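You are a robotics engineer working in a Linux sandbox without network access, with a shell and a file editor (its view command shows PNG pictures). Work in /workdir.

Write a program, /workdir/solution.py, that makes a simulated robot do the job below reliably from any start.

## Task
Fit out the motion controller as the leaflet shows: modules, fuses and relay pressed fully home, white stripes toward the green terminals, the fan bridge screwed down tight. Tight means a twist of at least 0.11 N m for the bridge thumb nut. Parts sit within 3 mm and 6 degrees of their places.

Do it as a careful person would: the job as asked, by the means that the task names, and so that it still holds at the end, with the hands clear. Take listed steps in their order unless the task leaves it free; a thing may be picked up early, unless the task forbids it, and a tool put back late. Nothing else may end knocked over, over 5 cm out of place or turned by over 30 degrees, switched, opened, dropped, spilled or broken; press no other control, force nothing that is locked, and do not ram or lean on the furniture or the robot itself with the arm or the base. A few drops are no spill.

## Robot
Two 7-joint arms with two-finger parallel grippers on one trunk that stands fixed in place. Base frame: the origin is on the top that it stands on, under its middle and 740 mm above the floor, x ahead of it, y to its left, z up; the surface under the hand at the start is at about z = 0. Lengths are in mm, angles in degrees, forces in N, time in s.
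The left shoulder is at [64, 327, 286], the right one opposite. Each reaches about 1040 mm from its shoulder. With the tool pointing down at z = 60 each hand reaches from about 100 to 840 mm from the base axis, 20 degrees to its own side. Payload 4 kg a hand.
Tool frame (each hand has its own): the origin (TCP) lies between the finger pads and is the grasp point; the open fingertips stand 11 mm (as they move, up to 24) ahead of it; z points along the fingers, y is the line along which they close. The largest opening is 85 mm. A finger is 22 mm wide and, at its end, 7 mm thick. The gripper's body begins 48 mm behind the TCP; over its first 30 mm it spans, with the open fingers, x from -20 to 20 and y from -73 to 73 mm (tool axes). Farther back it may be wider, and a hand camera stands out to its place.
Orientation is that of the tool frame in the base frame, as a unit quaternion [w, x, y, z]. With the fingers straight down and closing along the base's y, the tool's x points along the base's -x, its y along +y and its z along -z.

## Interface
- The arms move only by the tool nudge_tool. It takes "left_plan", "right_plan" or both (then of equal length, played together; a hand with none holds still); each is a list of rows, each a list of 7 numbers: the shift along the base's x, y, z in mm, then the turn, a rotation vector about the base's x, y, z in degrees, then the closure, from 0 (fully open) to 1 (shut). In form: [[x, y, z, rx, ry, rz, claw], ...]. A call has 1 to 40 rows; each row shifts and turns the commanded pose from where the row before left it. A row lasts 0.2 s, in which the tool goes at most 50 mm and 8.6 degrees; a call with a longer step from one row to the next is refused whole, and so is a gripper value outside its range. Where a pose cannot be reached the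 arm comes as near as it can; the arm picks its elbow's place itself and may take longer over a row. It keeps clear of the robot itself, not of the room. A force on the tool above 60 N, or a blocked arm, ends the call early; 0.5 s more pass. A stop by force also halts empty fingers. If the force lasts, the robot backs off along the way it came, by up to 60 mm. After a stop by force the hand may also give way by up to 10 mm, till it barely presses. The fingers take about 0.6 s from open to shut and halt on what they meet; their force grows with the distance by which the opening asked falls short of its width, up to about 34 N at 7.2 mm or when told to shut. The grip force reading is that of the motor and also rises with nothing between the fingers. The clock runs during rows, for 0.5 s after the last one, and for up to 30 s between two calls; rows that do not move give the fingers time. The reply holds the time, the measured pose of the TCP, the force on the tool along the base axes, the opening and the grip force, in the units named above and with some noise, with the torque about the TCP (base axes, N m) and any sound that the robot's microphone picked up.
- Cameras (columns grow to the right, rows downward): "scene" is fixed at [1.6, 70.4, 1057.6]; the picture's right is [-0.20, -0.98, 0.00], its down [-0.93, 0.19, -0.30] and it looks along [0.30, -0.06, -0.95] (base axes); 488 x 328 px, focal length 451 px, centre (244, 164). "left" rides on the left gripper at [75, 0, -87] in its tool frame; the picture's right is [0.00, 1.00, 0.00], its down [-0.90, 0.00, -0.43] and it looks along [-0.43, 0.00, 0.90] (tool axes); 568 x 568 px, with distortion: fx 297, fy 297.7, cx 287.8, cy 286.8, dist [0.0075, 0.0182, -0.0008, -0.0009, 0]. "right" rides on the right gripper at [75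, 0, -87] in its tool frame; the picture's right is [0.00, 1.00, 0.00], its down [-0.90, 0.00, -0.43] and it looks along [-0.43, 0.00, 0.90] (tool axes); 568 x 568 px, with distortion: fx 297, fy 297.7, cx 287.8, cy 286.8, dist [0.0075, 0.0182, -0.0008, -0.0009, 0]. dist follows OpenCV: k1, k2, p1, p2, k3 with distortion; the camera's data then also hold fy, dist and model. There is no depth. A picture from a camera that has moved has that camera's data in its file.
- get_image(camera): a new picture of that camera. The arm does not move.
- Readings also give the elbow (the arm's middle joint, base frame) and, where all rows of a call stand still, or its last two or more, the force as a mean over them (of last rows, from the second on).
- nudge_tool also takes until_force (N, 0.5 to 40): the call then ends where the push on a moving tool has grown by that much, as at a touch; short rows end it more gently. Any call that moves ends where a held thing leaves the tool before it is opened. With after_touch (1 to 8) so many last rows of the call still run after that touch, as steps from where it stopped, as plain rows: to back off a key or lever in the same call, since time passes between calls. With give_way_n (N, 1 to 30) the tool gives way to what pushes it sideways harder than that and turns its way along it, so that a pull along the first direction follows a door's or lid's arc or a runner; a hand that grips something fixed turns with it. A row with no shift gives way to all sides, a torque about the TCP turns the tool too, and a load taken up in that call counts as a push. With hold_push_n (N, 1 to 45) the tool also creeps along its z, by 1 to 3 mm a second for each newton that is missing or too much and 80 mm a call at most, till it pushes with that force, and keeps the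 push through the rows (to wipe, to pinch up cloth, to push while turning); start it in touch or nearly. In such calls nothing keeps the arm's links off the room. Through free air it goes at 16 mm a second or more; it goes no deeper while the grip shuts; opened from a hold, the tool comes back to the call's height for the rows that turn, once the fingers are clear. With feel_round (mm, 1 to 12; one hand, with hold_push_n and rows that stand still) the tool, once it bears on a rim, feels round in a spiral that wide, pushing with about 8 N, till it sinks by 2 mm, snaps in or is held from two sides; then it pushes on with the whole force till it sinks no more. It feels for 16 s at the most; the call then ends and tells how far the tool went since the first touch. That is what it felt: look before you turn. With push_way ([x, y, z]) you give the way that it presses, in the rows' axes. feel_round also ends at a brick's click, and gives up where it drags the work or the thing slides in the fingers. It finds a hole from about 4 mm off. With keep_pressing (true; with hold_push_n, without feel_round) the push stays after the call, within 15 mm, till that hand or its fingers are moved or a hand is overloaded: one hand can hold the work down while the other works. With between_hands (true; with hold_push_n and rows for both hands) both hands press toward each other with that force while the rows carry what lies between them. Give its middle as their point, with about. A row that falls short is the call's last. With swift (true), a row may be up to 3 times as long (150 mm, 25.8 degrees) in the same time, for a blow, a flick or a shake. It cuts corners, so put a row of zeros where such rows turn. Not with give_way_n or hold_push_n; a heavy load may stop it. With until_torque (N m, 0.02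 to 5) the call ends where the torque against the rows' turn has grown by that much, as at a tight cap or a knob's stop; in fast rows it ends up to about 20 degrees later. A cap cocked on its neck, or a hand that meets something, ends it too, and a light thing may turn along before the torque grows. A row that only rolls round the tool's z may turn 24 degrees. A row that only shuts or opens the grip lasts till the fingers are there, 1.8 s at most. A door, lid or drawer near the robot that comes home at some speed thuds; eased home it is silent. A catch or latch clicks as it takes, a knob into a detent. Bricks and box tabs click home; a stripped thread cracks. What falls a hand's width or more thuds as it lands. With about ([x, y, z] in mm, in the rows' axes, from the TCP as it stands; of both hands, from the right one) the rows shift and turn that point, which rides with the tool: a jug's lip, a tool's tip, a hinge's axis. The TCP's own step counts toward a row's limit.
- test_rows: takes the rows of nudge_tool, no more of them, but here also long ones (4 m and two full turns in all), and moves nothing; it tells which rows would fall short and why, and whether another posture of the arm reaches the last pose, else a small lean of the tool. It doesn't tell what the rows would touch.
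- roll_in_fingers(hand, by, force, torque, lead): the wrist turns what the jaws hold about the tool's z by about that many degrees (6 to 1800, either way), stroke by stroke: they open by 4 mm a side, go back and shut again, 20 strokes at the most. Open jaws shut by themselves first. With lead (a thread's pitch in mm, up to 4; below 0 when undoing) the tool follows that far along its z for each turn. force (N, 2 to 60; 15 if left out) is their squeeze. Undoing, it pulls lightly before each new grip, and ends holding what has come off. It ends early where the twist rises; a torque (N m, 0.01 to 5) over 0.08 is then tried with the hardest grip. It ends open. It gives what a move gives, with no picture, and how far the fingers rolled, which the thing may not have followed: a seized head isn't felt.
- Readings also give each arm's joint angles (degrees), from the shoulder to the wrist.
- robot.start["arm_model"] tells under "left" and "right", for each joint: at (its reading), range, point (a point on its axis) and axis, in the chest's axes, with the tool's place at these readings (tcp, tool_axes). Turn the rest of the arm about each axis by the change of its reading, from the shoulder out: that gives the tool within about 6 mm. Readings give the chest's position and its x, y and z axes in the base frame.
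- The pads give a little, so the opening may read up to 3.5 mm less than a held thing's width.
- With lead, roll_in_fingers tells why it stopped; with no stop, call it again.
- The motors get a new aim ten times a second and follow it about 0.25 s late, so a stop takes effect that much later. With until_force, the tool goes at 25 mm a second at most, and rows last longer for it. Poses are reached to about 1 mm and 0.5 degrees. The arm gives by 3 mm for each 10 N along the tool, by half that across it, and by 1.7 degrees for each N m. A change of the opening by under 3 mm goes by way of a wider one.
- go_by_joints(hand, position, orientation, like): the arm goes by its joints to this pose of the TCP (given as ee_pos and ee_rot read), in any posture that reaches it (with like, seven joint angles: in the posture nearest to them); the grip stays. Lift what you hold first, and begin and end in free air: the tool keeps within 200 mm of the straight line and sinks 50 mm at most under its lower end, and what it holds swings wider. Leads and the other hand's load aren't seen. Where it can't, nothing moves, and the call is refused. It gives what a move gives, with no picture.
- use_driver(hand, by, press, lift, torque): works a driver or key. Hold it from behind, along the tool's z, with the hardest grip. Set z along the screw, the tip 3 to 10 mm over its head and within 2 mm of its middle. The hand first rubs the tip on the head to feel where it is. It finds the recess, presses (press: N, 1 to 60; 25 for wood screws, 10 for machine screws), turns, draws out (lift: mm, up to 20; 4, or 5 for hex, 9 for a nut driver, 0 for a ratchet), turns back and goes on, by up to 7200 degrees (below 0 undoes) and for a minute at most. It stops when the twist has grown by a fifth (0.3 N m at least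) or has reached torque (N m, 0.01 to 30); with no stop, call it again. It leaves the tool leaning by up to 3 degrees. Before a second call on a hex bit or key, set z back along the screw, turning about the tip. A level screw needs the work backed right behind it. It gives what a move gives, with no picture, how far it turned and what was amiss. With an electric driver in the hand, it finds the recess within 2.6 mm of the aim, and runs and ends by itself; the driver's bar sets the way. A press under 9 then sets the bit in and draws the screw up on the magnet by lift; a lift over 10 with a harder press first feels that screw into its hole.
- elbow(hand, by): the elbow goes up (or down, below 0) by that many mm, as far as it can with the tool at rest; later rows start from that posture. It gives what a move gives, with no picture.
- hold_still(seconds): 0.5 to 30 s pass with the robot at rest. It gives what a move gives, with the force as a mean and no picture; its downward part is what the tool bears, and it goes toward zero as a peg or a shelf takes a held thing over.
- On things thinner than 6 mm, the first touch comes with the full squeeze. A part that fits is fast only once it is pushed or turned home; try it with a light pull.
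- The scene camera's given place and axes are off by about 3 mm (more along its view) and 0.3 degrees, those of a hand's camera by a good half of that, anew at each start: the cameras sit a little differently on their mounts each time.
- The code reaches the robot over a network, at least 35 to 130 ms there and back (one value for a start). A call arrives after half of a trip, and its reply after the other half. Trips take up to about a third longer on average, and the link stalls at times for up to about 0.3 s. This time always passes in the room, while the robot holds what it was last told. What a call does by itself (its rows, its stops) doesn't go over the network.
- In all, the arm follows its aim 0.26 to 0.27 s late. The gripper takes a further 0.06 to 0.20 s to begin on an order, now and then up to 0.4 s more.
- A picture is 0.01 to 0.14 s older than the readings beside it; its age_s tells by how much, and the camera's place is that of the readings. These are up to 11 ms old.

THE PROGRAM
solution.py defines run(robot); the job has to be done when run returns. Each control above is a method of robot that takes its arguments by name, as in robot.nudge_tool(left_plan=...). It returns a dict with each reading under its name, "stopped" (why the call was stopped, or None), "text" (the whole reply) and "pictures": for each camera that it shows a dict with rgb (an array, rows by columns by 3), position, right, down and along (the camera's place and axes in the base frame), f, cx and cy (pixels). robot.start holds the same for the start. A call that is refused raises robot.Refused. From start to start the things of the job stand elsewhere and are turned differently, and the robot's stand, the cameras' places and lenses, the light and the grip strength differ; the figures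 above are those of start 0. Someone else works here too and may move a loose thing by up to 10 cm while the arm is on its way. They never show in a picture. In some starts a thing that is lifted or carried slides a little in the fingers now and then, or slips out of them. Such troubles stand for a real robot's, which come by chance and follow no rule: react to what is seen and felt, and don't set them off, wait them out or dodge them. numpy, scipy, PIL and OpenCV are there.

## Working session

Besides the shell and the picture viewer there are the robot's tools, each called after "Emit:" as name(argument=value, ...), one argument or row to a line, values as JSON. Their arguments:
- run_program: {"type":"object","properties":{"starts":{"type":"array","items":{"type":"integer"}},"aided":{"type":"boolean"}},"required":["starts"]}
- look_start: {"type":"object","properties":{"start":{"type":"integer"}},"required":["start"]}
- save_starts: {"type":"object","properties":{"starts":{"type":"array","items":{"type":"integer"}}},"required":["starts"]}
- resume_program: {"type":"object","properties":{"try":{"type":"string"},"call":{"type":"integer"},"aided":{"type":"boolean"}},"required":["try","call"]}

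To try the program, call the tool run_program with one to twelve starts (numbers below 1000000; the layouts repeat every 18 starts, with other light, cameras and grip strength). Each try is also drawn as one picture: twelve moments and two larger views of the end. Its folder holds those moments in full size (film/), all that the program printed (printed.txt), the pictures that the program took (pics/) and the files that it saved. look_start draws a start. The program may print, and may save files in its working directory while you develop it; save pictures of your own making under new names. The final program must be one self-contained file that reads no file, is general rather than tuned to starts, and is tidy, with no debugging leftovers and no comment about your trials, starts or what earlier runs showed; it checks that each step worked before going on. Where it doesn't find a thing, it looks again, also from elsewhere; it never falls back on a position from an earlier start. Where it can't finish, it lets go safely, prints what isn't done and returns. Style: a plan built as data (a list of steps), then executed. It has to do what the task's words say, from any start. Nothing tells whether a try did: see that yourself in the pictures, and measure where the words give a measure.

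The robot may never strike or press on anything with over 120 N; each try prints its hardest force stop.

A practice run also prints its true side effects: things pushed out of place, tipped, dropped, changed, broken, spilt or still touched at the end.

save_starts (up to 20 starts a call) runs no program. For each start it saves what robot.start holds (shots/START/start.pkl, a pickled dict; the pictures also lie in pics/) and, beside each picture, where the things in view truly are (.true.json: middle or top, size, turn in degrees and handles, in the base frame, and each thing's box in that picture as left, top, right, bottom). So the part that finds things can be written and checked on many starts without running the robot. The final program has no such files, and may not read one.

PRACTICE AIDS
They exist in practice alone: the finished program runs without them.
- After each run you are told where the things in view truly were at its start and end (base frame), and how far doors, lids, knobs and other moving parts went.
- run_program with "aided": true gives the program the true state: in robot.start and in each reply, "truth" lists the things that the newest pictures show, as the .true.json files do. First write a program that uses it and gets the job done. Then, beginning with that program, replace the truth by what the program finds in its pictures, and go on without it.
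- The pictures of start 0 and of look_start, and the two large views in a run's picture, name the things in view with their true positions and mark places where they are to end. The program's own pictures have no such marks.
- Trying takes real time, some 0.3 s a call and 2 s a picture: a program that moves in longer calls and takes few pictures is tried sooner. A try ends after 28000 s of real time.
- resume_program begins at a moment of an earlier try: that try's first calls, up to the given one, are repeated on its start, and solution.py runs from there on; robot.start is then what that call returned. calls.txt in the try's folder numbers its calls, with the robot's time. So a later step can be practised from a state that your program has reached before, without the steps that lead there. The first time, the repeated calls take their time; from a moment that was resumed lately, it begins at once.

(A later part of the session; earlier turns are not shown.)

```bash
cd /workdir && cat src/d_vision.py
```

```text
# ---------------------------------------------------------------- pictures

MOUNT = pose((75, 0, -87), np.c_[Y, unit(np.array([-0.9026, 0, -0.4305])), unit(np.array([-0.4305, 0, 0.9026]))])


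class Camera:
    """A hand's camera: its lens, its place on the tool, its colour cast and its blur."""

    def __init__(self, picture):
        self.focal, self.middle = np.array([picture["f"], picture.get("fy", picture["f"])]), np.array([picture["cx"], picture["cy"]])
        self.distortion = np.array(picture.get("dist", np.zeros(5)), float)
        self.size = picture["rgb"].shape[:2]
        matrix = np.array([[self.focal[0], 0, self.middle[0]], [0, self.focal[1], self.middle[1]], [0, 0, 1]])
        grid = np.indices(self.size)[::-1].reshape(2, -1).T.astype(np.float32)
        flat = cv2.undistortPoints(grid[:, None], matrix, self.distortion).reshape(*self.size, 2)
        self.rays = np.dstack([flat, np.ones(self.size, np.float32)])
        self.mount, self.gain, self.blur = MOUNT.copy(), np.full(3, 1 / 255), 0.8

    def balance(self, pictures):
        """Sets the gain so that the commonest colour, the table's, comes out as WOOD."""
        pixels = np.vstack([rgb[:self.size[0] // 2:4, ::4].reshape(-1, 3) for rgb in pictures]) + 1.0
        pixels = pixels[(pixels[:, 0] > 1.1 * pixels[:, 2]) & (pixels[:, 0] > pixels[:, 1]) & (pixels[:, 1] > 40)]
        pixels = pixels[pixels[:, 1] > np.percentile(pixels[:, 1], 40)]
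        self.gain = WOOD / np.median(pixels, 0)

    def project(self, points):
        flat = points[..., :2] / np.maximum(points[..., 2:], 1)
        x, y = np.clip(flat[..., 0], -2, 2), np.clip(flat[..., 1], -2, 2)
        k1, k2, p1, p2, k3 = self.distortion.tolist()
        r2 = np.minimum(x * x + y * y, 2)
        radial = 1 + r2 * (k1 + r2 * (k2 + r2 * k3))
        bend = np.stack([2 * p1 * x * y + p2 * (r2 + 2 * x * x), p1 * (r2 + 2 * y * y) + 2 * p2 * x * y], -1)
        return (flat * radial[..., None] + bend) * self.focal.astype(flat.dtype) + self.middle.astype(flat.dtype)


class View:
    """A picture with the pose of the tool that took it, and the nearness of whatever blocks the sight in it."""

    def __init__(self, camera, rgb, tool):
        self.camera, self.rgb, self.tool, self.whole = camera, rgb, tool, (0, 0, *camera.size[::-1])
        self.hidden = np.zeros(camera.size, np.float16)

    def behind(self, blockers):
        """The same view with these (shape, pose) blocking the sight as well."""
        view = copy.copy(self)
        view.hidden = self.hidden.copy()
        for shape, T in blockers:
            window = self.window(carry(T, shape.corners), 2, 1)
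            if window:
                nearness = cv2.dilate(self.draw(shape, T, window, 1)[1], np.ones((3, 3), np.uint8))
                np.maximum(cut(view.hidden, window), nearness, out=cut(view.hidden, window))
        return view

    @property
    def eye(self):
        return self.tool @ self.camera.mount

    def project(self, points):
        return self.camera.project(carry(inv(self.eye), points))

    def sees(self, points, border=0):
        points = carry(inv(self.eye), points)
        pixels = np.rint(self.camera.project(points)).astype(int)
        inside = np.clip(pixels, border, np.array(self.camera.size[::-1]) - 1 - border)
        free = self.hidden[inside[..., 1], inside[..., 0]] * points[..., 2] < 1
        return (inside == pixels).all(-1) & (points[..., 2] > 20) & free

    def window(self, points, margin, nearest=20):
        """Left, top, right and bottom of the part of the picture round the points, or None."""
        pixels = self.project(points)
        low = np.maximum(np.floor(pixels.min(0)) - margin, 0).astype(int)
        high = np.minimum(np.ceil(pixels.max(0)) + margin + 1, self.camera.size[::-1]).astype(int)
        ahead = carry(inv(self.eye), points)[:, 2].min() > nearest
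        return (*low, *high) if ahead and np.all(high - low > margin + 4) else None

    def crop(self, window):
        return (cut(self.rgb, window) * self.camera.gain).astype(np.float32)

    def draw(self, shape, T, window, fine):
        """Faces of a shape, drawn so many times finer than the pixels, and their nearness at the pixels."""
        local = inv(T) @ self.eye
        points = carry(inv(local), shape.corners)
        size = ((window[3] - window[1]) * fine, (window[2] - window[0]) * fine)
        if points[:, 2].min() < 1:
            return np.zeros(size, np.uint16), np.zeros((size[0] // fine, size[1] // fine), np.float32)
        faces = shape.draw(local[:3, 3], (self.camera.project(points) - window[:2] + 0.5) * fine - 0.5, size)
        rays = cut(self.camera.rays, window) @ local[:3, :3].T
        return faces, shape.nearness(local[:3, 3], rays, faces[fine // 2::fine, fine // 2::fine])


def cut(image, window):
    return image[window[1]:window[3], window[0]:window[2]]


def smooth(image, sigma):
    return cv2.GaussianBlur(image, (0, 0), sigma).reshape(image.shape) if sigma > 0.05 else image


def fill_in(image, known):
    """The image with its unknown pixels filled from the known ones round them."""
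    both = np.dstack([image * known[..., None], known]).astype(np.float32)
    both = smooth(both, 1.2) + 1e-2 * smooth(both, 3) + 1e-4 * cv2.blur(both, (31, 31)) + 1e-7 * both.mean((0, 1))
    return both[..., :3] / (both[..., 3:] + 1e-12)


class Sketch:
    """A shape drawn over a picture, its faces coloured as the picture has them."""

    def __init__(self, view, shape, T, soften=0.5, window=None):
        sigma = np.hypot(view.camera.blur, soften)
        self.view, self.shape, self.T = view, shape, T
        self.window = window or view.window(carry(T, shape.corners), int(3 * sigma) + 4)
        if self.window is None:
            return
        rows, cols = self.window[3] - self.window[1], self.window[2] - self.window[0]
        fine = 4 if rows * cols < 12000 else 2
        faces, nearness = view.draw(shape, T, self.window, fine)
        shades = np.append(0, shape.shades + 1)[faces]
        count = len(shape.paints) + 1
        pixel = (np.arange(rows * fine) // fine * cols)[:, None] + np.arange(cols * fine) // fine
        cover = np.bincount((pixel * count + shades).ravel(), minlength=rows * cols * count).reshape(rows, cols, count)
        used = np.flatnonzero(cover[..., 1:].any((0, 1)))
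        if not len(used):
            self.window = None
            return
        self.cover, self.paints = smooth(cover[..., used + 1].astype(np.float32) / fine ** 2, sigma), shape.paints[used]
        self.inside = self.cover.sum(2)
        reach = np.ones((2 * int(1.5 * sigma) + 3,) * 2, np.uint8)
        self.nearness = np.where(nearness > 0, cv2.dilate(nearness, np.ones((3, 3), np.uint8)), cv2.dilate(nearness, reach))
        behind = np.where(self.nearness > 0, self.nearness, nearness.max())
        self.free = (cut(view.hidden, self.window) < behind).astype(np.float32)
        if not self.free.all():
            self.free = cv2.erode(self.free, np.ones((2 * int(sigma) + 1,) * 2, np.uint8))
        self.image = smooth(view.crop(self.window), soften)

    def colour(self, behind=None, strict=False):
        """Colours the faces; strict keeps them to their paints. Returns how each pixel differs."""
        if behind is None:
            behind = fill_in(self.image, (self.inside < 0.03) * self.free)
        rest = (1 - self.inside)[..., None] * behind
        A = (self.cover * self.free[..., None]).reshape(-1, len(self.paints))
        paints = PAINT_COLOURS[self.paints]
        colours = np.linalg.solve(A.T @ A + 0.3 * np.eye(len(paints)), A.T @ (self.image - rest).reshape(-1, 3) + 0.25 * paints)
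        if strict:
            light = np.clip(np.sum(colours * paints, 1) / np.sum(paints ** 2, 1), 0.35, 1.7)
            light = np.maximum(light, np.where(self.paints == PAINT_NAMES.index("white"), 0.55, 0))[:, None]
            colours = light * paints + np.clip(colours - light * paints, -0.04, 0.04)
        self.colours = colours
        self.drawn = (self.cover @ colours.astype(np.float32) + rest).astype(np.float32)
        return self.image - self.drawn

    def equations(self, about, strict=False):
        """Normal equations for a small shift (mm) and turn (degrees) of the shape about a point."""
        error = self.colour(strict=strict)
        use = (self.nearness > 0) & (self.free > 0)
        if use.sum() < 20:
            return np.zeros((6, 6)), np.zeros(6)
        noise = max(np.median(np.sum(error[use] ** 2, 1)), 0.02 ** 2)
        slope = [cv2.Sobel(self.drawn, -1, *d, ksize=3, scale=f / 8) for d, f in zip(((1, 0), (0, 1)), self.view.camera.focal)]
        use &= (np.abs(slope[0]) + np.abs(slope[1])) @ np.ones(3, np.float32) > 0.5
        slope = [part[use] for part in slope]
        rays, near, eye, error = cut(self.view.camera.rays, self.window)[use], self.nearness[use][:, None], self.view.eye, error[use]
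        arm = carry(eye, rays / near) - about
        J = 0
        for axis in (0, 1):
            push = (eye[:3, axis] - rays[:, axis:axis + 1] * eye[:3, 2]) * near
            J = J - slope[axis][:, :, None] * np.c_[push, np.cross(arm, push) * np.radians(1)][:, None]
        weight = 1 / (noise + np.sum(error ** 2, 1) / 3) / 30
        weighted = (J * weight[:, None, None]).reshape(-1, 6)
        return weighted.T @ J.reshape(-1, 6), weighted.T @ error.ravel()


def nudged(T, about, step):
    return shift(*step[:3]) @ turned_about(T, about, step[3:])


def offset_from(T, reference, about):
    """The shift and turn about a point that take the reference to T."""
    change = T @ inv(reference)
    return np.r_[carry(change, about) - about, rotvec(change[:3, :3])]


LOOSE = (10, 10, 10, 20, 20, 20)
LEVEL = (10, 10, 10, 0.001, 0.001, 20)
FLAT = (10, 10, 0.001, 0.001, 0.001, 20)


def refine(views, shapes, T, spread=LOOSE, frame=np.eye(4), softens=(2, 2, 1.2, 1.2, 0.6, 0.6, 0.6), strict=False):
    """Fits the shapes' common pose to the views. Spread is the doubt about T along and about the frame's axes."""
    start, axes = T, np.kron(np.eye(2), frame[:3, :3])
    prior = axes @ np.diag(np.asarray(spread, float) ** -2) @ axes.T
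    centre = np.mean([shape.centre for shape in shapes], 0)
    for soften in softens:
        about = carry(T, centre)
        H, g = prior.copy(), -prior @ offset_from(T, start, carry(start, centre))
        for view, shape in itertools.product(views, shapes):
            sketch = Sketch(view, shape, T, soften)
            if sketch.window:
                more = sketch.equations(about, strict)
                H, g = H + more[0], g + more[1]
        step = np.linalg.solve(H, g)
        T = nudged(T, about, 1.2 * step / max(1, np.linalg.norm(step / (3, 3, 3, 10, 10, 10))))
    return T


def skew(v):
    return np.cross(np.eye(3), v)


def calibrate(views, shapes, T, softens=(3, 3, 2, 2, 1.2, 1.2, 0.6, 0.6, 0.6)):
    """Fits the board's pose on the table together with the mounts of the cameras that took the views."""
    cameras = list(dict.fromkeys(view.camera for view in views))
    spread = np.r_[(20, 20, 0.3, 0.01, 0.01, 20), np.tile((2, 2, 2, 0.4, 0.4, 0.4), len(cameras))]
    for soften in softens:
        about = T[:3, 3]
        offsets = [offset_from(camera.mount, MOUNT, MOUNT[:3, 3]) for camera in cameras]
        H = np.diag(spread ** -2.0)
        g = -H @ np.concatenate([(0, 0, T[2, 3], 0, 0, 0), *offsets])
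        for view in views:
            link, axes, k = np.zeros((6, len(spread))), view.tool[:3, :3], 6 + 6 * cameras.index(view.camera)
            link[:, :6] = np.eye(6)
            link[:, k:k + 6] = -np.block([[axes, -np.radians(1) * skew(about - view.eye[:3, 3]) @ axes], [np.zeros((3, 3)), axes]])
            A, b = np.zeros((6, 6)), np.zeros(6)
            for sketch in (Sketch(view, shape, T, soften) for shape in shapes):
                if sketch.window:
                    more = sketch.equations(about)
                    A, b = A + more[0], b + more[1]
            doubt = np.linalg.inv(np.eye(6) + A @ np.diag(np.square((0.1, 0.1, 0.1, 0.04, 0.04, 0.04))))
            H, g = H + link.T @ doubt @ A @ link, g + link.T @ doubt @ b
        step = np.linalg.solve(H, g)
        T = nudged(T, about, step[:6] * (1, 1, 1, 0, 0, 1))
        for k, camera in enumerate(cameras):
            camera.mount = nudged(camera.mount, camera.mount[:3, 3], step[6 + 6 * k:12 + 6 * k])
    return T


def judge_blur(views, shapes, T):
    """Sets each camera's blur to the one with which the shapes match best."""
    for camera in dict.fromkeys(view.camera for view in views):
        errors = {}
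        for camera.blur in (0.4, 0.7, 1.0, 1.4, 1.9):
            sketches = [Sketch(view, shape, T, window=view.window(carry(T, shape.corners), 8))
                        for view in views if view.camera is camera for shape in shapes]
            errors[camera.blur] = sum(np.sum(np.abs(s.colour(strict=True)).sum(2) * s.free) for s in sketches if s.window)
        camera.blur = min(errors, key=errors.get)
```

```bash
cd /workdir && cat runs/014_*/log.txt runs/015_*/log.txt runs/016_*/log.txt | grep 'in hand' | python3 -c "
import sys,re,numpy as np
rows=[]
for l in sys.stdin:
    b=re.findall(r'\[([^\]]*)\]',l)
    if len(b)<3: continue
    d=np.array(b[0].split(),float);e=np.array(b[2].split(),float)
    rows.append((np.linalg.norm(d[:3]),np.linalg.norm(e),l.strip()))
print(len(rows), np.percentile([r[1] for r in rows],[50,75,90,95,100]))
for r in rows:
    if r[0]>1.3 or r[1]>1.8: print(r[2][:200])
"; for s in 0 2 6 9 13 16; do echo "start $s: glides $(grep -c 'glide True' runs/016_start$s/log.txt) glidefalse $(grep -c 'glide False' runs/016_start$s/log.txt) swing $(grep -c ' swing' runs/016_start$s/log.txt) loadedswing $(grep -c 'LOADED' runs/016_start$s/log.txt) detour $(grep -c 'detour' runs/016_start$s/log.txt) refused $(grep -c REFUSED runs/016_start$s/log.txt) fail $(grep -c FAIL runs/016_start$s/log.txt)"; done; grep -H -E 'FAIL|REFUSED' runs/016_start{0,2,6,9,13}/log.txt | cut -c1-250
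```

```text
155 [0.60827625 0.82459883 1.20228694 2.05133011 5.77234788]
279    645 in hand [-1.4 -0.1  3.2  0.1  1.2 -0.2] [366.3 -65.1  39.3] T1 yaw-90 | err [ 0.3 -1.1 -1.7] true T0 yaw-90.0
227    566 in hand [-2.2  0.   2.9  0.1  1.1  0.1] [365.4   2.2  39.3] T1 yaw-90 | err [-0.6 -1.8 -2.7] true T0 yaw-90.0
63    238 in hand [-1.4  0.1  2.  -0.   0.9  0.2] [368.1  20.   41.2] T1 yaw-89 | err [ 0.1  1.  -1.8] true T0 yaw-89.0
341    812 in hand [-1.7  0.1  1.8 -0.1  1.1  0.2] [ 370.8 -112.4   40.8] T1 yaw-89 | err [-0.2 -1.4 -2.2] true T0 yaw-90.0
579   1594 in hand [ 0.1 -0.1  0.  -0.   0.1  0. ] [294.3  30.5  42.7] T0 yaw91 | err [-0.7  0.5 -5.3] true T180 yaw-89.0
326    809 in hand [0.2 0.1 0.1 0.  0.1 0. ] [ 194.4 -172.3   43.3] T0 yaw-174 | err [ 1.4 -0.3  1.3] true T0 yaw-174.0
215    550 in hand [-1.1 -0.2  2.9  0.2  1.3 -0.1] [347.6 -81.9  40.1] T1 yaw92 | err [-0.4  1.1 -1.9] true T0 yaw92.0
464   1281 in hand [-1.7 -0.3  2.8  0.3  0.  -0.1] [ 429.4 -222.9   40.2] T0 yaw-88 | err [ 2.4  0.1 -1.8] true T1 yaw-88.0
222    435 in hand [-0.2 -0.3  0.2 -0.1  0.3  0. ] [394.6  20.1  77.1] T0 yaw123 | err [-0.4  0.1 -1.9] true T2 yaw168.0
253    654 in hand [-2.3 -0.5  3.8  0.   1.3 -0.3] [210.4   8.2  74.2] T1 yaw-27 | err [-1.6 -1.8 -4.8] true T1 yaw-16.0
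231    591 in hand [-3.5 -0.1  4.5  0.1  1.5  0. ] [364.4 -25.4  73. ] T2 yaw150 | err [-1.6 -2.4 -5. ] true T0 yaw114.0
start 0: glides 40 glidefalse 0 swing 2 loadedswing 0 detour 0 refused 0 fail 0
start 2: glides 43 glidefalse 0 swing 2 loadedswing 0 detour 0 refused 0 fail 0
start 6: glides 47 glidefalse 0 swing 1 loadedswing 0 detour 0 refused 0 fail 0
start 9: glides 47 glidefalse 0 swing 1 loadedswing 0 detour 0 refused 0 fail 3
start 13: glides 38 glidefalse 0 swing 1 loadedswing 0 detour 0 refused 0 fail 0
start 16: glides 94 glidefalse 0 swing 6 loadedswing 0 detour 42 refused 0 fail 14
runs/016_start9/log.txt: 111    221 FAIL in glide : it slipped out of the fingers
runs/016_start9/log.txt: 113    224 FAIL in advance : it slipped out of the fingers
runs/016_start9/log.txt: 172    315 FAIL in advance : it is not seen to be homecat: 'runs/015_*/log.txt': No such file or directory
```

```bash
cd /workdir && cat src/c_shapes.py
```

```text
# ---------------------------------------------------------------- shapes

WOOD = np.array([0.70, 0.55, 0.39])

# Usual colour beside WOOD, with the spreads of its saturation, hue and brightness (all logarithmic).
PAINTS = {
    "red": ((0.44, 0.11, 0.08), 0.24, 0.08, 0.32), "purple": ((0.24, 0.12, 0.25), 0.22, 0.06, 0.34),
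    "blue": ((0.24, 0.30, 0.43), 0.14, 0.03, 0.32), "navy": ((0.17, 0.22, 0.35), 0.16, 0.03, 0.36),
    "teal": ((0.16, 0.28, 0.25), 0.15, 0.03, 0.34), "yellow": ((0.76, 0.60, 0.22), 0.10, 0.035, 0.25),
    "brass": ((0.52, 0.34, 0.13), 0.13, 0.04, 0.32), "grey": ((0.48, 0.43, 0.37), 0.035, 0.015, 0.30),
    "white": ((0.66, 0.60, 0.52), 0.04, 0.03, 0.28), "metal": ((0.62, 0.55, 0.46), 0.06, 0.04, 0.33),
    "black": ((0.20, 0.17, 0.15), 0.055, 0.035, 0.38), "lime": ((0.31, 0.50, 0.28), 0.13, 0.04, 0.35),
    "green": ((0.18, 0.29, 0.17), 0.10, 0.035, 0.28), "print": ((0.42, 0.38, 0.33), 0.035, 0.015, 0.30),
    "hole": ((0.22, 0.14, 0.07), 0.30, 0.08, 0.60), "walnut": ((0.43, 0.31, 0.21), 0.03, 0.015, 0.17),
    "wood": (WOOD, 0.04, 0.015, 0.17), "shadow": ((0.46, 0.35, 0.23), 0.045, 0.02, 0.35),
}
PAINT_NAMES = list(PAINTS)
PAINT_COLOURS = np.array([paint[0] for paint in PAINTS.values()])


def block(paint, size_x, size_y, bottom, top, at=(0, 0)):
    return paint, np.array([(1, -1), (1, 1), (-1, 1), (-1, -1)]) * (size_x, size_y) / 2 + at, bottom, top


def rounded(paint, size_x, size_y, radius, bottom, top, at=(0, 0)):
    around = np.radians(90 * np.arange(4)[:, None] + (0, 30, 60, 90))
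    middles = np.array([(1, 1), (-1, 1), (-1, -1), (1, -1)])[:, None] * (size_x / 2 - radius, size_y / 2 - radius)
    return paint, (middles + radius * np.stack([np.cos(around), np.sin(around)], 2)).reshape(-1, 2) + at, bottom, top


def disc(paint, diameter, bottom, top, at=(0, 0), sides=16):
    around = (np.arange(sides) + 0.5) * 2 * np.pi / sides
    return paint, np.c_[np.cos(around), np.sin(around)] * diameter / (1 + np.cos(np.pi / sides)) + at, bottom, top


class Shape:
    """Convex solids (paint, outline, bottom, top), stacked along z."""

    def __init__(self, *solids):
        self.solids = solids
        corners, self.faces, normals, owners, shades = [], [], [], [], []
        for number, (paint, outline, bottom, top) in enumerate(solids):
            n, first = len(outline), len(corners)
            corners += [(*point, height) for height in (bottom, top) for point in outline]
            faces = [(first + n + np.arange(n), Z), (first + np.arange(n), -Z)]
            for i in range(n if top - bottom > 0.1 else 0):
                j = (i + 1) % n
                faces.append((first + np.array([i, j, n + j, n + i]), unit(np.cross((*(outline[j] - outline[i]), 0), Z))))
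            for face, normal in faces:
                self.faces.append(face)
                normals.append(normal)
                owners.append(number)
                shades.append((PAINT_NAMES.index(paint), bottom, top, *np.rint(normal * 1.4)))
        self.corners, self.normals, self.owners = np.array(corners, float), np.array(normals), np.array(owners)
        self.offsets = np.sum(self.normals * self.corners[[face[0] for face in self.faces]], 1)
        shades, self.shades = np.unique(shades, axis=0, return_inverse=True)
        self.paints = shades[:, 0].astype(int)
        self.levels = np.array([solid[2:] for solid in solids], float)
        self.middles = np.array([solid[1].mean(0) for solid in solids])
        self.low, self.high = self.corners.min(0), self.corners.max(0)
        self.centre, self.radius = (self.low + self.high) / 2, np.linalg.norm(self.high - self.low) / 2

    def draw(self, eye, pixels, size):
        """Number of the face (from 1) seen at each pixel, given the eye and the corners' pixels."""
        apart = np.maximum(self.levels[:, 0] - eye[2], eye[2] - self.levels[:, 1])
        order = np.lexsort((-np.linalg.norm(self.middles - eye[:2], axis=1), -apart))
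        facing = np.flatnonzero(self.normals @ eye > self.offsets)
        canvas, fixed = np.zeros(size, np.uint16), np.rint(np.clip(pixels, -2e4, 2e4) * 16).astype(np.int32)
        for face in facing[np.argsort(np.argsort(order)[self.owners[facing]], kind="stable")]:
            cv2.fillConvexPoly(canvas, fixed[self.faces[face]], int(face) + 1, 8, 4)
        return canvas

    def nearness(self, eye, rays, faces):
        """Inverse depth of the given faces along the rays; 0 where there is no face."""
        height = self.offsets - self.normals @ eye
        planes = np.vstack([np.zeros(3), self.normals / np.minimum(height, -1e-3)[:, None]])
        limit = 1 / max(np.linalg.norm(eye - self.centre) - self.radius, 10)
        return np.clip(np.sum(planes[faces] * rays, -1), 0, 1.5 * limit).astype(np.float32)


def pin_rows(pitch, count):
    return [block("metal", 0.64, 0.64, 0, 6, (side * pitch / 2, 2.54 * (k - (count - 1) / 2)))
            for side in (-1, 1) for k in range(count)]


def module_shape(paint, size, pitch, pins, *top):
    return Shape(*pin_rows(pitch, pins), block("black", pitch + 2.3, 2.54 * pins, 6, 8.5), block(paint, *size, 8.5, 10.1),
                 block("white", size[0], 3.1, 10.1, 10.3, (0, (size[1] - 3.1) / 2)), *top)


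def driver_shape(paint):
    fins = [block(paint, 1.3, 12.9, 13.5, 22.1, (2.7 * k, 0)) for k in range(-2, 3)]
    return module_shape(paint, (15.1, 20.6), 12.7, 8, block(paint, 12.1, 12.9, 10.3, 13.5), *fins)


def fuse_shape(paint):
    blades = [block("metal", 5.25, 0.8, 0, 6.5, (x, 0)) for x in (-4.63, 4.63)]
    return Shape(*blades, block(paint, 18.7, 4.7, 6.5, 17.6), block(paint, 19.1, 5.8, 17.6, 20.3))


RELAY = Shape(*[block("metal", 0.8, 6.3, 0, 7, (x, y)) for x in (-7, 7) for y in (-5.2, 5.2)], block("grey", 23.8, 23.8, 7, 30.2),
              block("print", 15.5, 3.4, 30.2, 30.25, (0, 2.65)), block("print", 9.2, 3.4, 30.2, 30.25, (0, -2.65)))
RELAY_CUBE = (0, 0, 18.6)
PROCESSOR = module_shape("navy", (25.3, 50.4), 22.86, 18, block("metal", 17, 24, 10.3, 19, (0, 1)),
                         block("metal", 8.2, 6.3, 10.3, 13.3, (0, -22)))
RADIO = module_shape("teal", (22.5, 24.8), 20.32, 8, block("metal", 17, 14, 10.3, 19.1))
SPACER = Shape(disc("hole", 5.7, -0.05, 0), disc("brass", 12, 0, 29.9), disc("hole", 5.7, 29.9, 29.95))
NUT = Shape(disc("hole", 5.4, -0.1, -0.05), disc("brass", 9, -0.05, 0.1), disc("blue", 13, 0.1, 4.4), disc("blue", 21.2, 4.4, 15.9),
            disc("brass", 8.9, 15.9, 15.95), disc("hole", 5.5, 15.95, 16))
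BRIDGE = Shape(rounded("white", 204, 43.8, 9, 0, 4), *[rounded("walnut", 29.5, 19.6, 3, 4, 4.05, (x, 0)) for x in (-55, 55)],
               *[disc("hole", 5.6, 4, 4.05, (x, 0)) for x in (-92, 92)], rounded("black", 40.6, 40.6, 4, 4.05, 14.9),
               disc("black", 37, 14.9, 14.95), disc("white", 14.2, 14.95, 15))

BOARD_TOP, SOCKET_TOP, STUD_TOP, STUD_X, STUD_Y = 11.6, 20.1, 58.0, 92.0, 28.0
AXES_X = (-64, -32, 0, 32, 64)
SOCKETS = {  # middle and size
    **{f"axis {k + 1}": ((x, 28), (18.6, 23.9)) for k, x in enumerate(AXES_X)},
    "15 A": ((-78, -14), (19.5, 6)), "20 A": ((-78, -46), (19.5, 6)), "relay": ((-36, -32), (20, 21)),
    "processor": ((14, -32), (28.6, 48.7)), "radio": ((66, -32), (25.8, 23.5)),
}
TERMINALS = [Shape(block("lime", 22, 10, BOARD_TOP, 21.6, (x, 58)),
                   *[disc("white", 3.4, 21.6, 21.7, (x + 5 * k, 58), 8) for k in (-1.5, -0.5, 0.5, 1.5)]) for x in AXES_X]
COLOUR_BARS = [Shape(block("white", 18.3, 3.7, 12.1, 12.15, (x, 8.3)), block("purple", 16.6, 2.2, 12.15, 12.2, (x, 8.3))) for x in AXES_X]
SOCKET_SHAPES = {name: Shape(block("black", *size, BOARD_TOP, SOCKET_TOP, at)) for name, (at, size) in SOCKETS.items()}
MARKS = TERMINALS + COLOUR_BARS + list(SOCKET_SHAPES.values())
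STUDS = Shape(*[disc("metal", 5, BOARD_TOP, STUD_TOP, (x, STUD_Y), 8) for x in (-STUD_X, STUD_X)])
BOARD = Shape(block("black", 204, 136, 0, 10), block("green", 200, 132, 10, BOARD_TOP),
              *[solid for shape in TERMINALS + list(SOCKET_SHAPES.values()) for solid in shape.solids])
HOLDERS = (((-34, 58), 48.7, 28.6), ((47, 58), 25.8, 23.5), ((-75.5, 0), 20, 21), ((-30, -3.5), 6, 19.5), ((21, -3.5), 19.5, 6),
           ((72.5, -4), 23.9, 18.6), *[((x, -61.5), 18.6, 23.9) for x in (-72, -24, 24.3, 72.4)])
MODULE_TRAY = Shape(block("walnut", 200, 190, 0, 8), *[block("black", *size, 8, 16.5, at) for at, *size in HOLDERS])
FAN_TRAY = Shape(block("walnut", 170, 220, 0, 8), *[block("wood", 50, 8, 8, 16, (39, y)) for y in (-74, 74)],
                 *[disc("wood", 4, 8, 20, (-45, y), 8) for y in (24, 77)])


def hand_shape(opening):
    boxes = finger_boxes(opening) + [BODY_BOXES[0]]
    return Shape(*[block("black", *np.subtract(high, low)[:2], low[2], high[2], np.add(low, high)[:2] / 2) for low, high in boxes])


def sphere(count):
    heights, around = 1 - (2 * np.arange(count) + 1) / count, np.pi * (3 - 5 ** 0.5) * np.arange(count)
    return np.c_[np.sqrt(1 - heights ** 2)[:, None] * np.c_[np.cos(around), np.sin(around)], heights]


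@dataclass(eq=False)
class Kind:
    """A sort of thing."""

    name: str
    shape: Shape
    paint: str  # the one that gives it away
    symmetry: int = 1  # the number of turns about z in which it looks alike
    tips: float = None  # height of the fingertips on it when it is fitted; any grasp will do if there is none
    reversible: bool = False  # the same at both ends
    flat: bool = False

    SIGHTS, SAMPLES = sphere(260), 160

    @cached_property
    def looks(self):
        """For each line of sight: points spread over what is seen, their paints, and the area seen."""
        shape, size, looks = self.shape, 96, []
        distance, scale = 200 + shape.radius, 44 / shape.radius
        for sight in self.SIGHTS:
            axes = turn(swing(Z, -sight))[:3, :3]
            eye = shape.centre + distance * sight
            corners = (shape.corners - eye) @ axes
            faces = shape.draw(eye, corners[:, :2] / corners[:, 2:] * distance * scale + size / 2, (size, size)).ravel()
            seen = np.argsort(faces, kind="stable")[np.sum(faces == 0):]
            chosen = seen[((np.arange(self.SAMPLES) + 0.5) * len(seen) / self.SAMPLES).astype(int)]
            rays = np.c_[(np.c_[chosen % size, chosen // size] - size / 2) / (distance * scale), np.ones(len(chosen))] @ axes.T
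            depth = np.clip(1 / (shape.nearness(eye, rays, faces[chosen]) + 1e-9), 200, distance + shape.radius)
            points = np.clip(eye + rays * depth[:, None], shape.low, shape.high) - shape.centre
            looks.append((points.astype(np.float32), shape.paints[shape.shades[faces[chosen] - 1]], len(seen) / scale ** 2))
        return [np.array(column) for column in zip(*looks)]

    @cached_property
    def balance_point(self):
        bulk = [cv2.contourArea(np.float32(outline)) * (top - bottom) for _, outline, bottom, top in self.shape.solids]
        return np.average(np.c_[self.shape.middles, self.shape.levels.mean(1)], 0, bulk)

    def steadiness(self, T):
        """The lean at which it would tip over from that pose on a level top."""
        points = carry(T, self.shape.corners) - carry(T, self.balance_point)
        height = -points[:, 2].min()
        feet = cv2.convexHull(np.float32(points[points[:, 2] < 0.12 - height, :2]))
        return np.degrees(np.arctan2(cv2.pointPolygonTest(feet, (0, 0), True), height))

    @cached_property
    def rests(self):
        """The poses in which it lies still on the table, the upright one first."""
        rests = []
        for down in [] if self.flat else sorted(ConvexHull(self.shape.corners).equations[:, :3], key=lambda down: down[2]):
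            T = self.plain(turn(swing(down + 1e-6 * X, -Z)))
            fresh = all(angle(twin[2, :3], rest[2, :3]) > 10 for twin in self.twins(T) for rest in rests)
            if fresh and self.steadiness(T) > 2.5:
                rests.append(self.stood(T, np.zeros(3)))
        return rests or [np.eye(4)]

    def stood(self, T, place):
        """The pose shifted so that its middle is over the place and its lowest corner at the place's height."""
        return shift(*place - np.append(carry(T, self.shape.centre)[:2], carry(T, self.shape.corners)[:, 2].min())) @ T

    def flipped(self, T, axis):
        return T @ turned_about(np.eye(4), self.shape.centre, 180 * axis)

    def plain(self, T):
        """The same pose, but with the right end up and, for a round thing, spun till its x is level."""
        T = self.flipped(T, X) if self.reversible and T[2, 2] < 0 else T
        return T @ turn(Z, -np.degrees(np.arctan2(T[2, 0], T[2, 1]))) if self.symmetry == ROUND else T

    def settled(self, T, level):
        """The pose on that level, upright or at rest, that is nearest to this one."""
        T = self.plain(T)
        ups = [Z] + [twin[2, :3] for rest in self.rests for twin in self.twins(rest)]
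        up = T[:3, :3] @ min(ups, key=lambda up: angle(up, T[2, :3]))
        return self.stood(turn(swing(up, Z)) @ T, np.append(carry(T, self.shape.centre)[:2], level))

    def twins(self, T):
        return [T @ turn(Z, 360 * k / self.symmetry) for k in range(self.symmetry)]


ROUND = 12
KINDS = {kind.name: kind for kind in (
    Kind("controller", BOARD, "green", flat=True),
    Kind("module tray", MODULE_TRAY, "walnut", flat=True),
    Kind("fan tray", FAN_TRAY, "walnut", flat=True),
    Kind("red driver", driver_shape("red"), "red", tips=12),
    Kind("purple driver", driver_shape("purple"), "purple", tips=12),
    Kind("relay", RELAY, "grey", tips=16),
    Kind("yellow fuse", fuse_shape("yellow"), "yellow", 2),
    Kind("blue fuse", fuse_shape("blue"), "blue", 2),
    Kind("radio", RADIO, "teal", tips=11.6),
    Kind("processor", PROCESSOR, "navy", tips=11.6),
    Kind("spacer", SPACER, "brass", ROUND, tips=17, reversible=True),
    Kind("fan bridge", BRIDGE, "white", 2, tips=5.8),
    Kind("thumb nut", NUT, "blue", ROUND, tips=6))}
```

```bash
cd /workdir && cat src/e_finding.py
```

```text
# ---------------------------------------------------------------- finding things by their colours

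GROUND = {"wood": 1.0, "shadow": 0.3, "black": 0.01, "white": 0.01, "green": 0.003}
GRID_STEP = 3.0
GRID = np.stack(np.meshgrid(np.arange(30, 700, GRID_STEP), np.arange(-780, 780, GRID_STEP), [0], indexing="ij"), -1)[:, :, 0]


def cell_of(point):
    return tuple(np.clip(np.rint((point - GRID[0, 0])[:2] / GRID_STEP).astype(int), 0, np.subtract(GRID.shape[:2], 1)))


def tones(rgb):
    """Warmth beside a neutral grey, magenta and brightness of colours."""
    red, green, blue = np.moveaxis(np.log(rgb + np.float32(0.02)), -1, 0)
    return (red - blue) / 2 - 0.12, (red + blue) / 2 - green, np.log(rgb.mean(-1) + 0.02)


def likeness(tone, paint):
    """The density of a paint's colours at the given tones."""
    colour, *spreads = PAINTS[paint]
    usual = [float(value) for value in tones(np.array(colour))]
    warm, magenta, bright = (a - b for a, b in zip(tone, usual))
    along = unit(np.array([usual[0] + 0.02, usual[1]])).tolist()
    offsets = warm * along[0] + magenta * along[1], magenta * along[0] - warm * along[1], bright
    return (1 + sum((a / b) ** 2 for a, b in zip(offsets, spreads)) / 9) ** -6 / float(15 * np.prod(spreads))


class Evidence:
    """For a window of a picture: how much better each paint explains a pixel than the table and the known things do."""

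    def __init__(self, view, window, paints, known, coarse=1):
        self.view, self.window, self.coarse = view, window, coarse
        self.nearness = cut(view.hidden, window).astype(np.float32)
        labels = np.full(self.nearness.shape, -1)
        for shape, T in known:
            own = view.window(carry(T, shape.corners), 1) or (0, 0, 0, 0)
            own = (*np.maximum(own[:2], window[:2]), *np.minimum(own[2:], window[2:]))
            if own[0] < own[2] and own[1] < own[3]:
                faces, nearness = view.draw(shape, T, own, 1)
                part = np.subtract(own, window[:2] * 2)
                front = nearness > cut(self.nearness, part)
                cut(self.nearness, part)[front] = nearness[front]
                cut(labels, part)[front] = shape.paints[shape.shades[faces[front] - 1]]
        labels, self.nearness = labels[::coarse, ::coarse], self.nearness[::coarse, ::coarse]
        self.tone = tones(smooth(view.crop(window), 0.4 * coarse)[::coarse, ::coarse])
        ground = 0.002 + sum(share * likeness(self.tone, paint) for paint, share in GROUND.items())
        for paint in np.unique(labels[labels >= 0]):
            near = cv2.dilate((labels == paint).astype(np.uint8), np.ones((5, 5) if coarse == 1 else (3, 3), np.uint8))
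            ground = ground + near * likeness(self.tone, PAINT_NAMES[paint])
        self.slots = np.zeros(len(PAINTS), int)
        self.slots[paints] = np.arange(len(paints))
        self.maps = np.dstack([np.log(np.minimum(likeness(self.tone, PAINT_NAMES[paint]) / ground + 0.1, 15)) for paint in paints])
        self.labelled = labels >= 0

    def cells(self, points):
        """Row and column for points in the camera's frame, and whether they are in plain sight."""
        pixels = np.rint((self.view.camera.project(points) - np.float32(self.window[:2])) / self.coarse).astype(int)
        cols, rows = np.clip(pixels[..., 0], 0, self.maps.shape[1] - 1), np.clip(pixels[..., 1], 0, self.maps.shape[0] - 1)
        inside = (cols == pixels[..., 0]) & (rows == pixels[..., 1]) & (points[..., 2] > 20)
        return rows, cols, inside & (self.nearness[rows, cols] * (points[..., 2] - 5) < 1)

    def score(self, kind, axes, centres):
        """For each pose (axes and centre): the evidence summed over the area seen, and that area."""
        eye = self.view.eye
        sights = np.einsum("pji,pj->pi", axes, eye[:3, 3] - centres)
        points, paints, areas = (column[np.argmax(sights @ kind.SIGHTS.T, 1)] for column in kind.looks)
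        points = points @ np.float32(axes.transpose(0, 2, 1) @ eye[:3, :3]) + np.float32(carry(inv(eye), centres))[:, None]
        rows, cols, seen = self.cells(points)
        return np.array([np.mean(self.maps[rows, cols, self.slots[paints]] * seen, 1), seen.mean(1)]) * areas

    def stray(self, kind, T):
        """The area of the kind's own paint round the shape, as a share of the shape's area."""
        faces = self.view.draw(kind.shape, T, self.window, 1)[0][::self.coarse, ::self.coarse]
        distance = cv2.distanceTransform((faces == 0).astype(np.uint8), cv2.DIST_L2, 3)
        ring = (distance > 1.5) & (distance < 3 + 0.4 * np.sqrt(np.sum(faces > 0)))
        return np.sum(self.maps[..., self.slots[PAINT_NAMES.index(kind.paint)]][ring] > 1) / (np.sum(faces > 0) + 10)


def paint_maps(views, paints, known):
    """For each paint, the mean evidence over the table's grid at the height where the views agree best."""
    levels = (5, 14, 24)
    sums = np.zeros((len(levels), *GRID.shape[:2], len(paints) + 1), np.float32)
    for view in views:
        evidence = Evidence(view, view.whole, [PAINT_NAMES.index(paint) for paint in paints], known, 2)
        maps = np.dstack([evidence.maps, np.ones(evidence.maps.shape[:2], np.float32)])
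        for k, level in enumerate(levels):
            points = np.float32(carry(inv(view.eye), GRID + level * Z))
            ahead = np.abs(points[..., :2]).max(2) < points[..., 2]
            rows, cols, seen = evidence.cells(points[ahead])
            sums[k][ahead] += maps[rows, cols] * (seen * 300 ** 2 / np.sum(points[ahead] ** 2, 1))[:, None]
    return dict(zip(paints, np.moveaxis(np.maximum(sums[..., :-1] / (sums[..., -1:] + 0.2), 0).max(0), 2, 0)))


def morph(mask, operation, size):
    return cv2.morphologyEx(mask.astype(np.uint8), operation, np.ones((2 * int(size / GRID_STEP / 2) + 1,) * 2, np.uint8)) > 0


def footprint(shape, T, margin):
    outline = cv2.convexHull(np.int32((carry(T, shape.corners) - GRID[0, 0])[:, 1::-1] / GRID_STEP + 0.5))
    return morph(cv2.fillConvexPoly(np.zeros(GRID.shape[:2], np.uint8), outline, 1), cv2.MORPH_DILATE, 2 * margin)


class Table:
    """What the views tell of the table: where it is bare, where parts may lie, and how high the other things on it are."""

    def __init__(self, views):
        seen, bare, wood = np.zeros((3, *GRID.shape[:2]), bool)
        for view in views:
            sees = view.sees(GRID, 2)
            cols, rows = np.rint(view.project(GRID[sees])).astype(int).T
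            tone = tones(smooth(view.crop(view.whole), 1.5)[rows, cols])
            like = {paint: likeness(tone, paint) for paint in ("wood", "shadow", "white", "grey")}
            seen |= sees
            bare[sees] |= like["wood"] + like["shadow"] > 1 + like["white"] + like["grey"]
            wood[sees] |= like["wood"] > 2 * like["shadow"] + 10
        outline = cv2.convexHull(np.argwhere(morph(wood, cv2.MORPH_OPEN, 40))[:, ::-1].astype(np.int32))
        self.top = (cv2.fillConvexPoly(np.zeros(seen.shape, np.uint8), outline, 1) > 0) & seen
        self.covered, self.seen = ~morph(bare, cv2.MORPH_OPEN, 15), seen

    def explain(self, shape, T):
        self.covered &= ~footprint(shape, T, 8)

    @property
    def bulky(self):
        return morph(self.covered, cv2.MORPH_OPEN, 66)

    def heights(self):
        """Bulky things are taken for leaflets that slope up away from the robot, the others to be as high as a hand is wide."""
        heights, bulky = np.zeros(GRID.shape[:2], np.float32), self.bulky
        for row in range(1, len(heights)):
            heights[row] = np.clip(heights[row - 1] + 1.8 * GRID_STEP, 12, 280) * bulky[row]
        others = morph(self.covered & ~morph(bulky, cv2.MORPH_DILATE, 12) & self.seen, cv2.MORPH_OPEN, 22)
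        return np.maximum(heights, 100 * morph(others, cv2.MORPH_DILATE, 40))


def peaks(field, kind, count):
    """The places on the table where a thing of that size would cover most of the field."""
    sigma = min(kind.shape.radius / 3.5, 30) / GRID_STEP
    field = smooth(np.ascontiguousarray(field), sigma)
    if not kind.flat:
        field = field - 0.8 * smooth(field, 3 * sigma)
    tops = np.argwhere((field == cv2.dilate(field, np.ones((2 * int(2 * sigma) + 1,) * 2, np.uint8))) & (field > 0.08))
    return [GRID[tuple(top)] for top in sorted(tops, key=lambda top: -field[tuple(top)])[:count]]


@dataclass(eq=False)
class Match:
    """A pose of a kind, with the mean evidence of its colours and the area (mm² per view) over which they are seen."""

    kind: Kind
    pose: np.ndarray
    quality: float
    area: float

    @property
    def score(self):
        return self.quality * self.area

    @property
    def centre(self):
        return carry(self.pose, self.kind.shape.centre)


def evidence_round(views, kind, place, known, limit=4):
    """The evidence round a place in the views that show it best."""
    reach = kind.shape.radius * 1.25 + 14
    ball = place + reach * sphere(40) * (1, 1, min(1, 35 / reach))
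    worth = {view: np.mean(view.sees(place + 0.6 * (ball - place))) / np.linalg.norm(view.eye[:3, 3] - place) for view in views}
    best = [view for view in sorted(views, key=worth.get, reverse=True)[:limit] if worth[view] > 0.4 * max(worth.values())]
    near = [(shape, T) for shape, T in known if np.linalg.norm(carry(T, shape.centre) - place) < shape.radius + reach + 40]
    windows = [(view, view.window(ball, 3) or (view.whole if kind.flat else None)) for view in best]
    return [Evidence(view, window, np.unique(kind.shape.paints), near, 1 if reach < 60 else 2) for view, window in windows if window]


def judge(evidences, kind, T):
    score, area = sum(evidence.score(kind, T[None, :3, :3], carry(T, [kind.shape.centre])) for evidence in evidences)[:, 0]
    stray = np.median([evidence.stray(kind, T) for evidence in evidences])
    quality = score / (area + 10) - 2.5 * stray
    return Match(kind, T, quality, area / len(evidences))


def search(evidences, kind, place, floor, tries, keep):
    """Climbs from many random poses near a place to the few different ones with the most evidence."""
    shape, random = kind.shape, np.random.default_rng(0)
    rests = random.choice([np.eye(4)] + kind.rests, tries)[:, :3, :3]
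    axes = Rotation.from_rotvec(random.uniform(-np.pi, np.pi, (tries, 1)) * Z).as_matrix() @ rests
    if shape.radius < 50:
        axes[:tries // 4] = Rotation.random(tries // 4, random_state=0).as_matrix()
    hull = shape.corners[ConvexHull(shape.corners).vertices] - shape.centre
    centres = place + random.normal(0, shape.radius / 7, (tries, 3))
    centres[:, 2] = floor * random.integers(2, size=tries) - np.min(axes[:, 2] @ hull.T, 1)
    centres[::3, 2] = centres[::3, 2] if kind.flat else np.maximum(centres[::3, 2], place[2])
    scores = sum(evidence.score(kind, axes, centres)[0] for evidence in evidences)
    for stage, stride in enumerate((1, 0.8, 0.6, 0.4, 0.25, 0.15, 0.08)):
        for _ in range(2 + 2 * stage):
            steps = random.normal(0, stride, (len(axes), 6)) * ([1.5 + shape.radius / 10] * 3 + [0.25 - shape.radius / 1000] * 3)
            steps *= (1, 1, 0, 0, 0, 1) if kind.flat else random.random(steps.shape) < 0.55
            new_axes, new_centres = Rotation.from_rotvec(steps[:, 3:]).as_matrix() @ axes, centres + steps[:, :3]
            new_centres[:, 2] = np.maximum(new_centres[:, 2], -np.min(new_axes[:, 2] @ hull.T, 1))
            new_scores = sum(evidence.score(kind, new_axes, new_centres)[0] for evidence in evidences)
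            better = new_scores > scores
            axes[better], centres[better], scores[better] = new_axes[better], new_centres[better], new_scores[better]
        order = np.argsort(-scores)
        axes, centres, scores = axes[order], centres[order], scores[order]
        repeats = np.tril(turns_between(kind, axes, axes) < 25, -1).sum(1)
        order = np.sort(np.argsort(np.arange(len(axes)) + len(axes) * 0.15 * repeats)[:max(len(axes) // 2, 16)])
        axes, centres, scores = axes[order], centres[order], scores[order]
    fresh = ~np.tril(turns_between(kind, axes, axes) < 25, -1).any(1)
    return [pose(centre - R @ shape.centre, R) for R, centre in zip(axes[fresh][:keep], centres[fresh])]


def turns_between(kind, first, second):
    """The angles between two sets of axes, but for turns in which the kind looks alike."""
    if kind.symmetry == ROUND:
        cosines = first[:, :, 2] @ second[:, :, 2].T
    else:
        twins = [(second @ T[:3, :3]).reshape(-1, 9) for T in kind.twins(np.eye(4))]
        cosines = (np.max([first.reshape(-1, 9) @ twin.T for twin in twins], 0) - 1) / 2
    return np.degrees(np.arccos(np.clip(cosines, -1, 1)))


def taken(place, known):
    """Whether the middle of a known part is there."""
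    return any(shape.radius < 50 and np.linalg.norm(carry(T, shape.centre) - place) < 7 for shape, T in known)


def find(views, wanted, known, chance):
    """The best matches that don't overlap, for a list of kinds in which a kind may come more than once."""
    fields, matches, found = paint_maps(views, list({kind.paint for kind in wanted}), known), [], []
    for kind in dict.fromkeys(wanted):
        rivals = sum(other.paint in (kind.paint, {"blue": "navy", "navy": "blue"}.get(kind.paint)) for other in wanted)
        for place in peaks(fields[kind.paint] * chance, kind, rivals + 2):
            evidences = evidence_round(views, kind, place + 12 * Z, known)
            if evidences:
                matches.append(judge(evidences, kind, search(evidences, kind, place, 8, 160, 1)[0]))
    for match in sorted(matches, key=lambda match: -match.score * chance[cell_of(match.centre)]):
        apart = all(np.linalg.norm((match.centre - other.centre)[:2]) > 0.7 * min(match.kind.shape.radius, other.kind.shape.radius)
                    for other in found)
        lacking = sum(other.kind is match.kind for other in found) < wanted.count(match.kind)
        if apart and lacking and not taken(match.centre, known) and match.quality * chance[cell_of(match.centre)] > 0.25:
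            found.append(match)
    return found


def mismatches(views, shape, poses):
    """How badly each of the poses explains the views, as a share of the least."""
    errors = np.zeros(len(poses))
    for view in views:
        window = view.window(np.vstack([carry(T, shape.corners) for T in poses]), 7)
        sketches = [Sketch(view, shape, T, 0.5, window) for T in poses] if window else []
        if sketches and all(sketch.window for sketch in sketches):
            inside, free = np.max([sketch.inside for sketch in sketches], 0), np.min([sketch.free for sketch in sketches], 0)
            behind = fill_in(sketches[0].image, (inside < 0.03) * free)
            sizes = [np.sum(sketch.colour(behind, strict=True) ** 2, 2) for sketch in sketches]
            errors += [np.sum(np.log1p(size / 0.06 ** 2) * free * (inside >= 0.03)) for size in sizes]
    return (errors + 1) / (errors.min() + 1)


def agreement(views, shape, T):
    """How well the edges of the drawn shape agree with those in the views, from 0 to 1."""
    sums = np.zeros(3)
    for sketch in (Sketch(view, shape, T, 0.8) for view in views):
        if sketch.window:
            sketch.colour(strict=True)
            mask = (sketch.free * (sketch.inside > 0.05))[..., None]
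            seen, drawn = (np.dstack(np.gradient(np.sqrt(np.abs(image)), axis=(0, 1))) * mask for image in (sketch.image, sketch.drawn))
            sums += np.sum(seen * drawn), np.sum(seen ** 2), np.sum(drawn ** 2)
    return sums[0] / (np.sqrt(sums[1] * sums[2]) + 1e-3)


def present(evidences, kind, T):
    """Whether the thing is seen at that pose: by its colours or, where it gleams or mirrors, by its edges."""
    quality = judge(evidences, kind, T).quality
    return quality > 0.9 or agreement([evidence.view for evidence in evidences], kind.shape, T) > 0.7 - 0.15 * quality


def facing(views, kind, T):
    """Of the turns that leave the body's outline as it is, the one whose stripe, print and blades agree with the views."""
    poses = [T @ turn(Z, degrees) for degrees in range(0, 360 // kind.symmetry, 180)]
    if kind.shape is RELAY:
        poses = [T @ turned_about(np.eye(4), RELAY_CUBE, way) for way in Rotation.create_group("O").as_rotvec(degrees=True)]
        poses = [other for other in poses if abs(carry(other, RELAY.corners)[:, 2].min() - carry(T, RELAY.corners)[:, 2].min()) < 1.5]
    return poses[np.argmin(mismatches(views, kind.shape, poses))]


def locate_flat(views, kind, T, known):
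    """The exact pose of a tray or the board, from a rough one."""
    views = [evidence.view.behind(known) for evidence in evidence_round(views, kind, carry(T, kind.shape.centre), [], 4)]
    T = refine(views, [kind.shape], kind.settled(T, 0), FLAT, softens=(6, 5, 5, 4, 4, 3, 3, 2))
    return refine(views, [kind.shape], facing(views, kind, T), FLAT, softens=(2, 1.5, 1, 0.6))


def locate(views, kind, believed, known, ground, floor):
    """The exact pose of a part near the believed one, or None. It rests on the ground, unless it clearly leans or stands higher."""
    shape, small, place = kind.shape, kind.shape.radius < 50, carry(believed, kind.shape.centre)
    for _ in range(3):
        evidences = evidence_round(views, kind, place, known, 3)
        if not evidences:
            return None
        guesses = [judge(evidences, kind, T) for T in search(evidences, kind, place, float(ground.under(place)), 600, 6 if small else 1)]
        best = max(guesses, key=lambda guess: guess.score)
        moved, place = np.linalg.norm(best.centre - place), best.centre
        if moved < 5 or best.quality < 0:
            break
    views = [evidence.view for evidence in evidences]
    worth, ring, tried = max(best.score, best.area, 1), sphere(60) * (1, 1, 0), []
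    uneven = np.ptp(ground.under(best.centre + (shape.radius + 4) * ring)) > 1

    def consider(T, spread, doubt):
        for other, other_spread, _ in tried:
            alike = turns_between(kind, T[None, :3, :3], other[None, :3, :3]) < 15
            near = np.abs(carry(T, shape.centre) - carry(other, shape.centre)) < (3, 3, 2 if spread is FLAT else 4)
            if alike and near.all() and other_spread is spread:
                return
        tried.append((refine(views, [shape], T, spread, softens=(1.5, 1.2, 1, 0.8, 0.6, 0.6), strict=True), spread, doubt))

    consider(kind.settled(believed, carry(believed, shape.corners)[:, 2].min()), LEVEL, 0.06 if uneven else 0.2)
    flips = [kind.flipped(best.pose, axis) for axis in (X, Y) if small]
    for T in [guess.pose for guess in guesses if guess.score >= best.score - 0.45 * worth] + flips + [believed]:
        for level in np.unique(ground.under(carry(T, shape.centre) + 3 * ring)) if small else []:
            consider(kind.settled(T, level), FLAT, 0)
        if uneven or T is best.pose:
            consider(kind.settled(T, carry(T, shape.corners)[:, 2].min()), LEVEL, 0.06 if uneven else 0.2)
            consider(T, LOOSE, 0.12 if uneven else 0.32)
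    poses, spreads, doubts = zip(*tried)
    scores = np.array([judge(evidences, kind, T).score for T in poses])
    sunk = np.array([max(-floor.clearance(carry(T, shape.corners)) - 1.2, 0) for T in poses])
    winner = np.argmin(mismatches(views, shape, poses) - 0.5 * scores / worth + doubts + 0.5 * sunk)
    T = refine(views, [shape], poses[winner], spreads[winner], softens=(2, 1.5, 1, 0.8), strict=True)
    T = refine(views, [shape], facing(views, kind, T), spreads[winner], softens=(0.8, 0.6, 0.5, 0.5))
    return kind.plain(T) if present(evidences, kind, T) and not taken(carry(T, shape.centre), known) else None


def bar_colour(views, bar, T):
    """Whether the bar printed beside a driver's socket is red or purple."""
    sketches = [sketch for sketch in (Sketch(view, bar, T) for view in views) if sketch.window]
    total = np.zeros(3)
    for sketch in sketches:
        sketch.colour()
        total += (sketch.cover * sketch.free[..., None]).sum((0, 1)) * (sketch.paints == PAINT_NAMES.index("purple")) @ sketch.colours
    return "red" if total[0] > 1.7 * total[2] else "purple"
```

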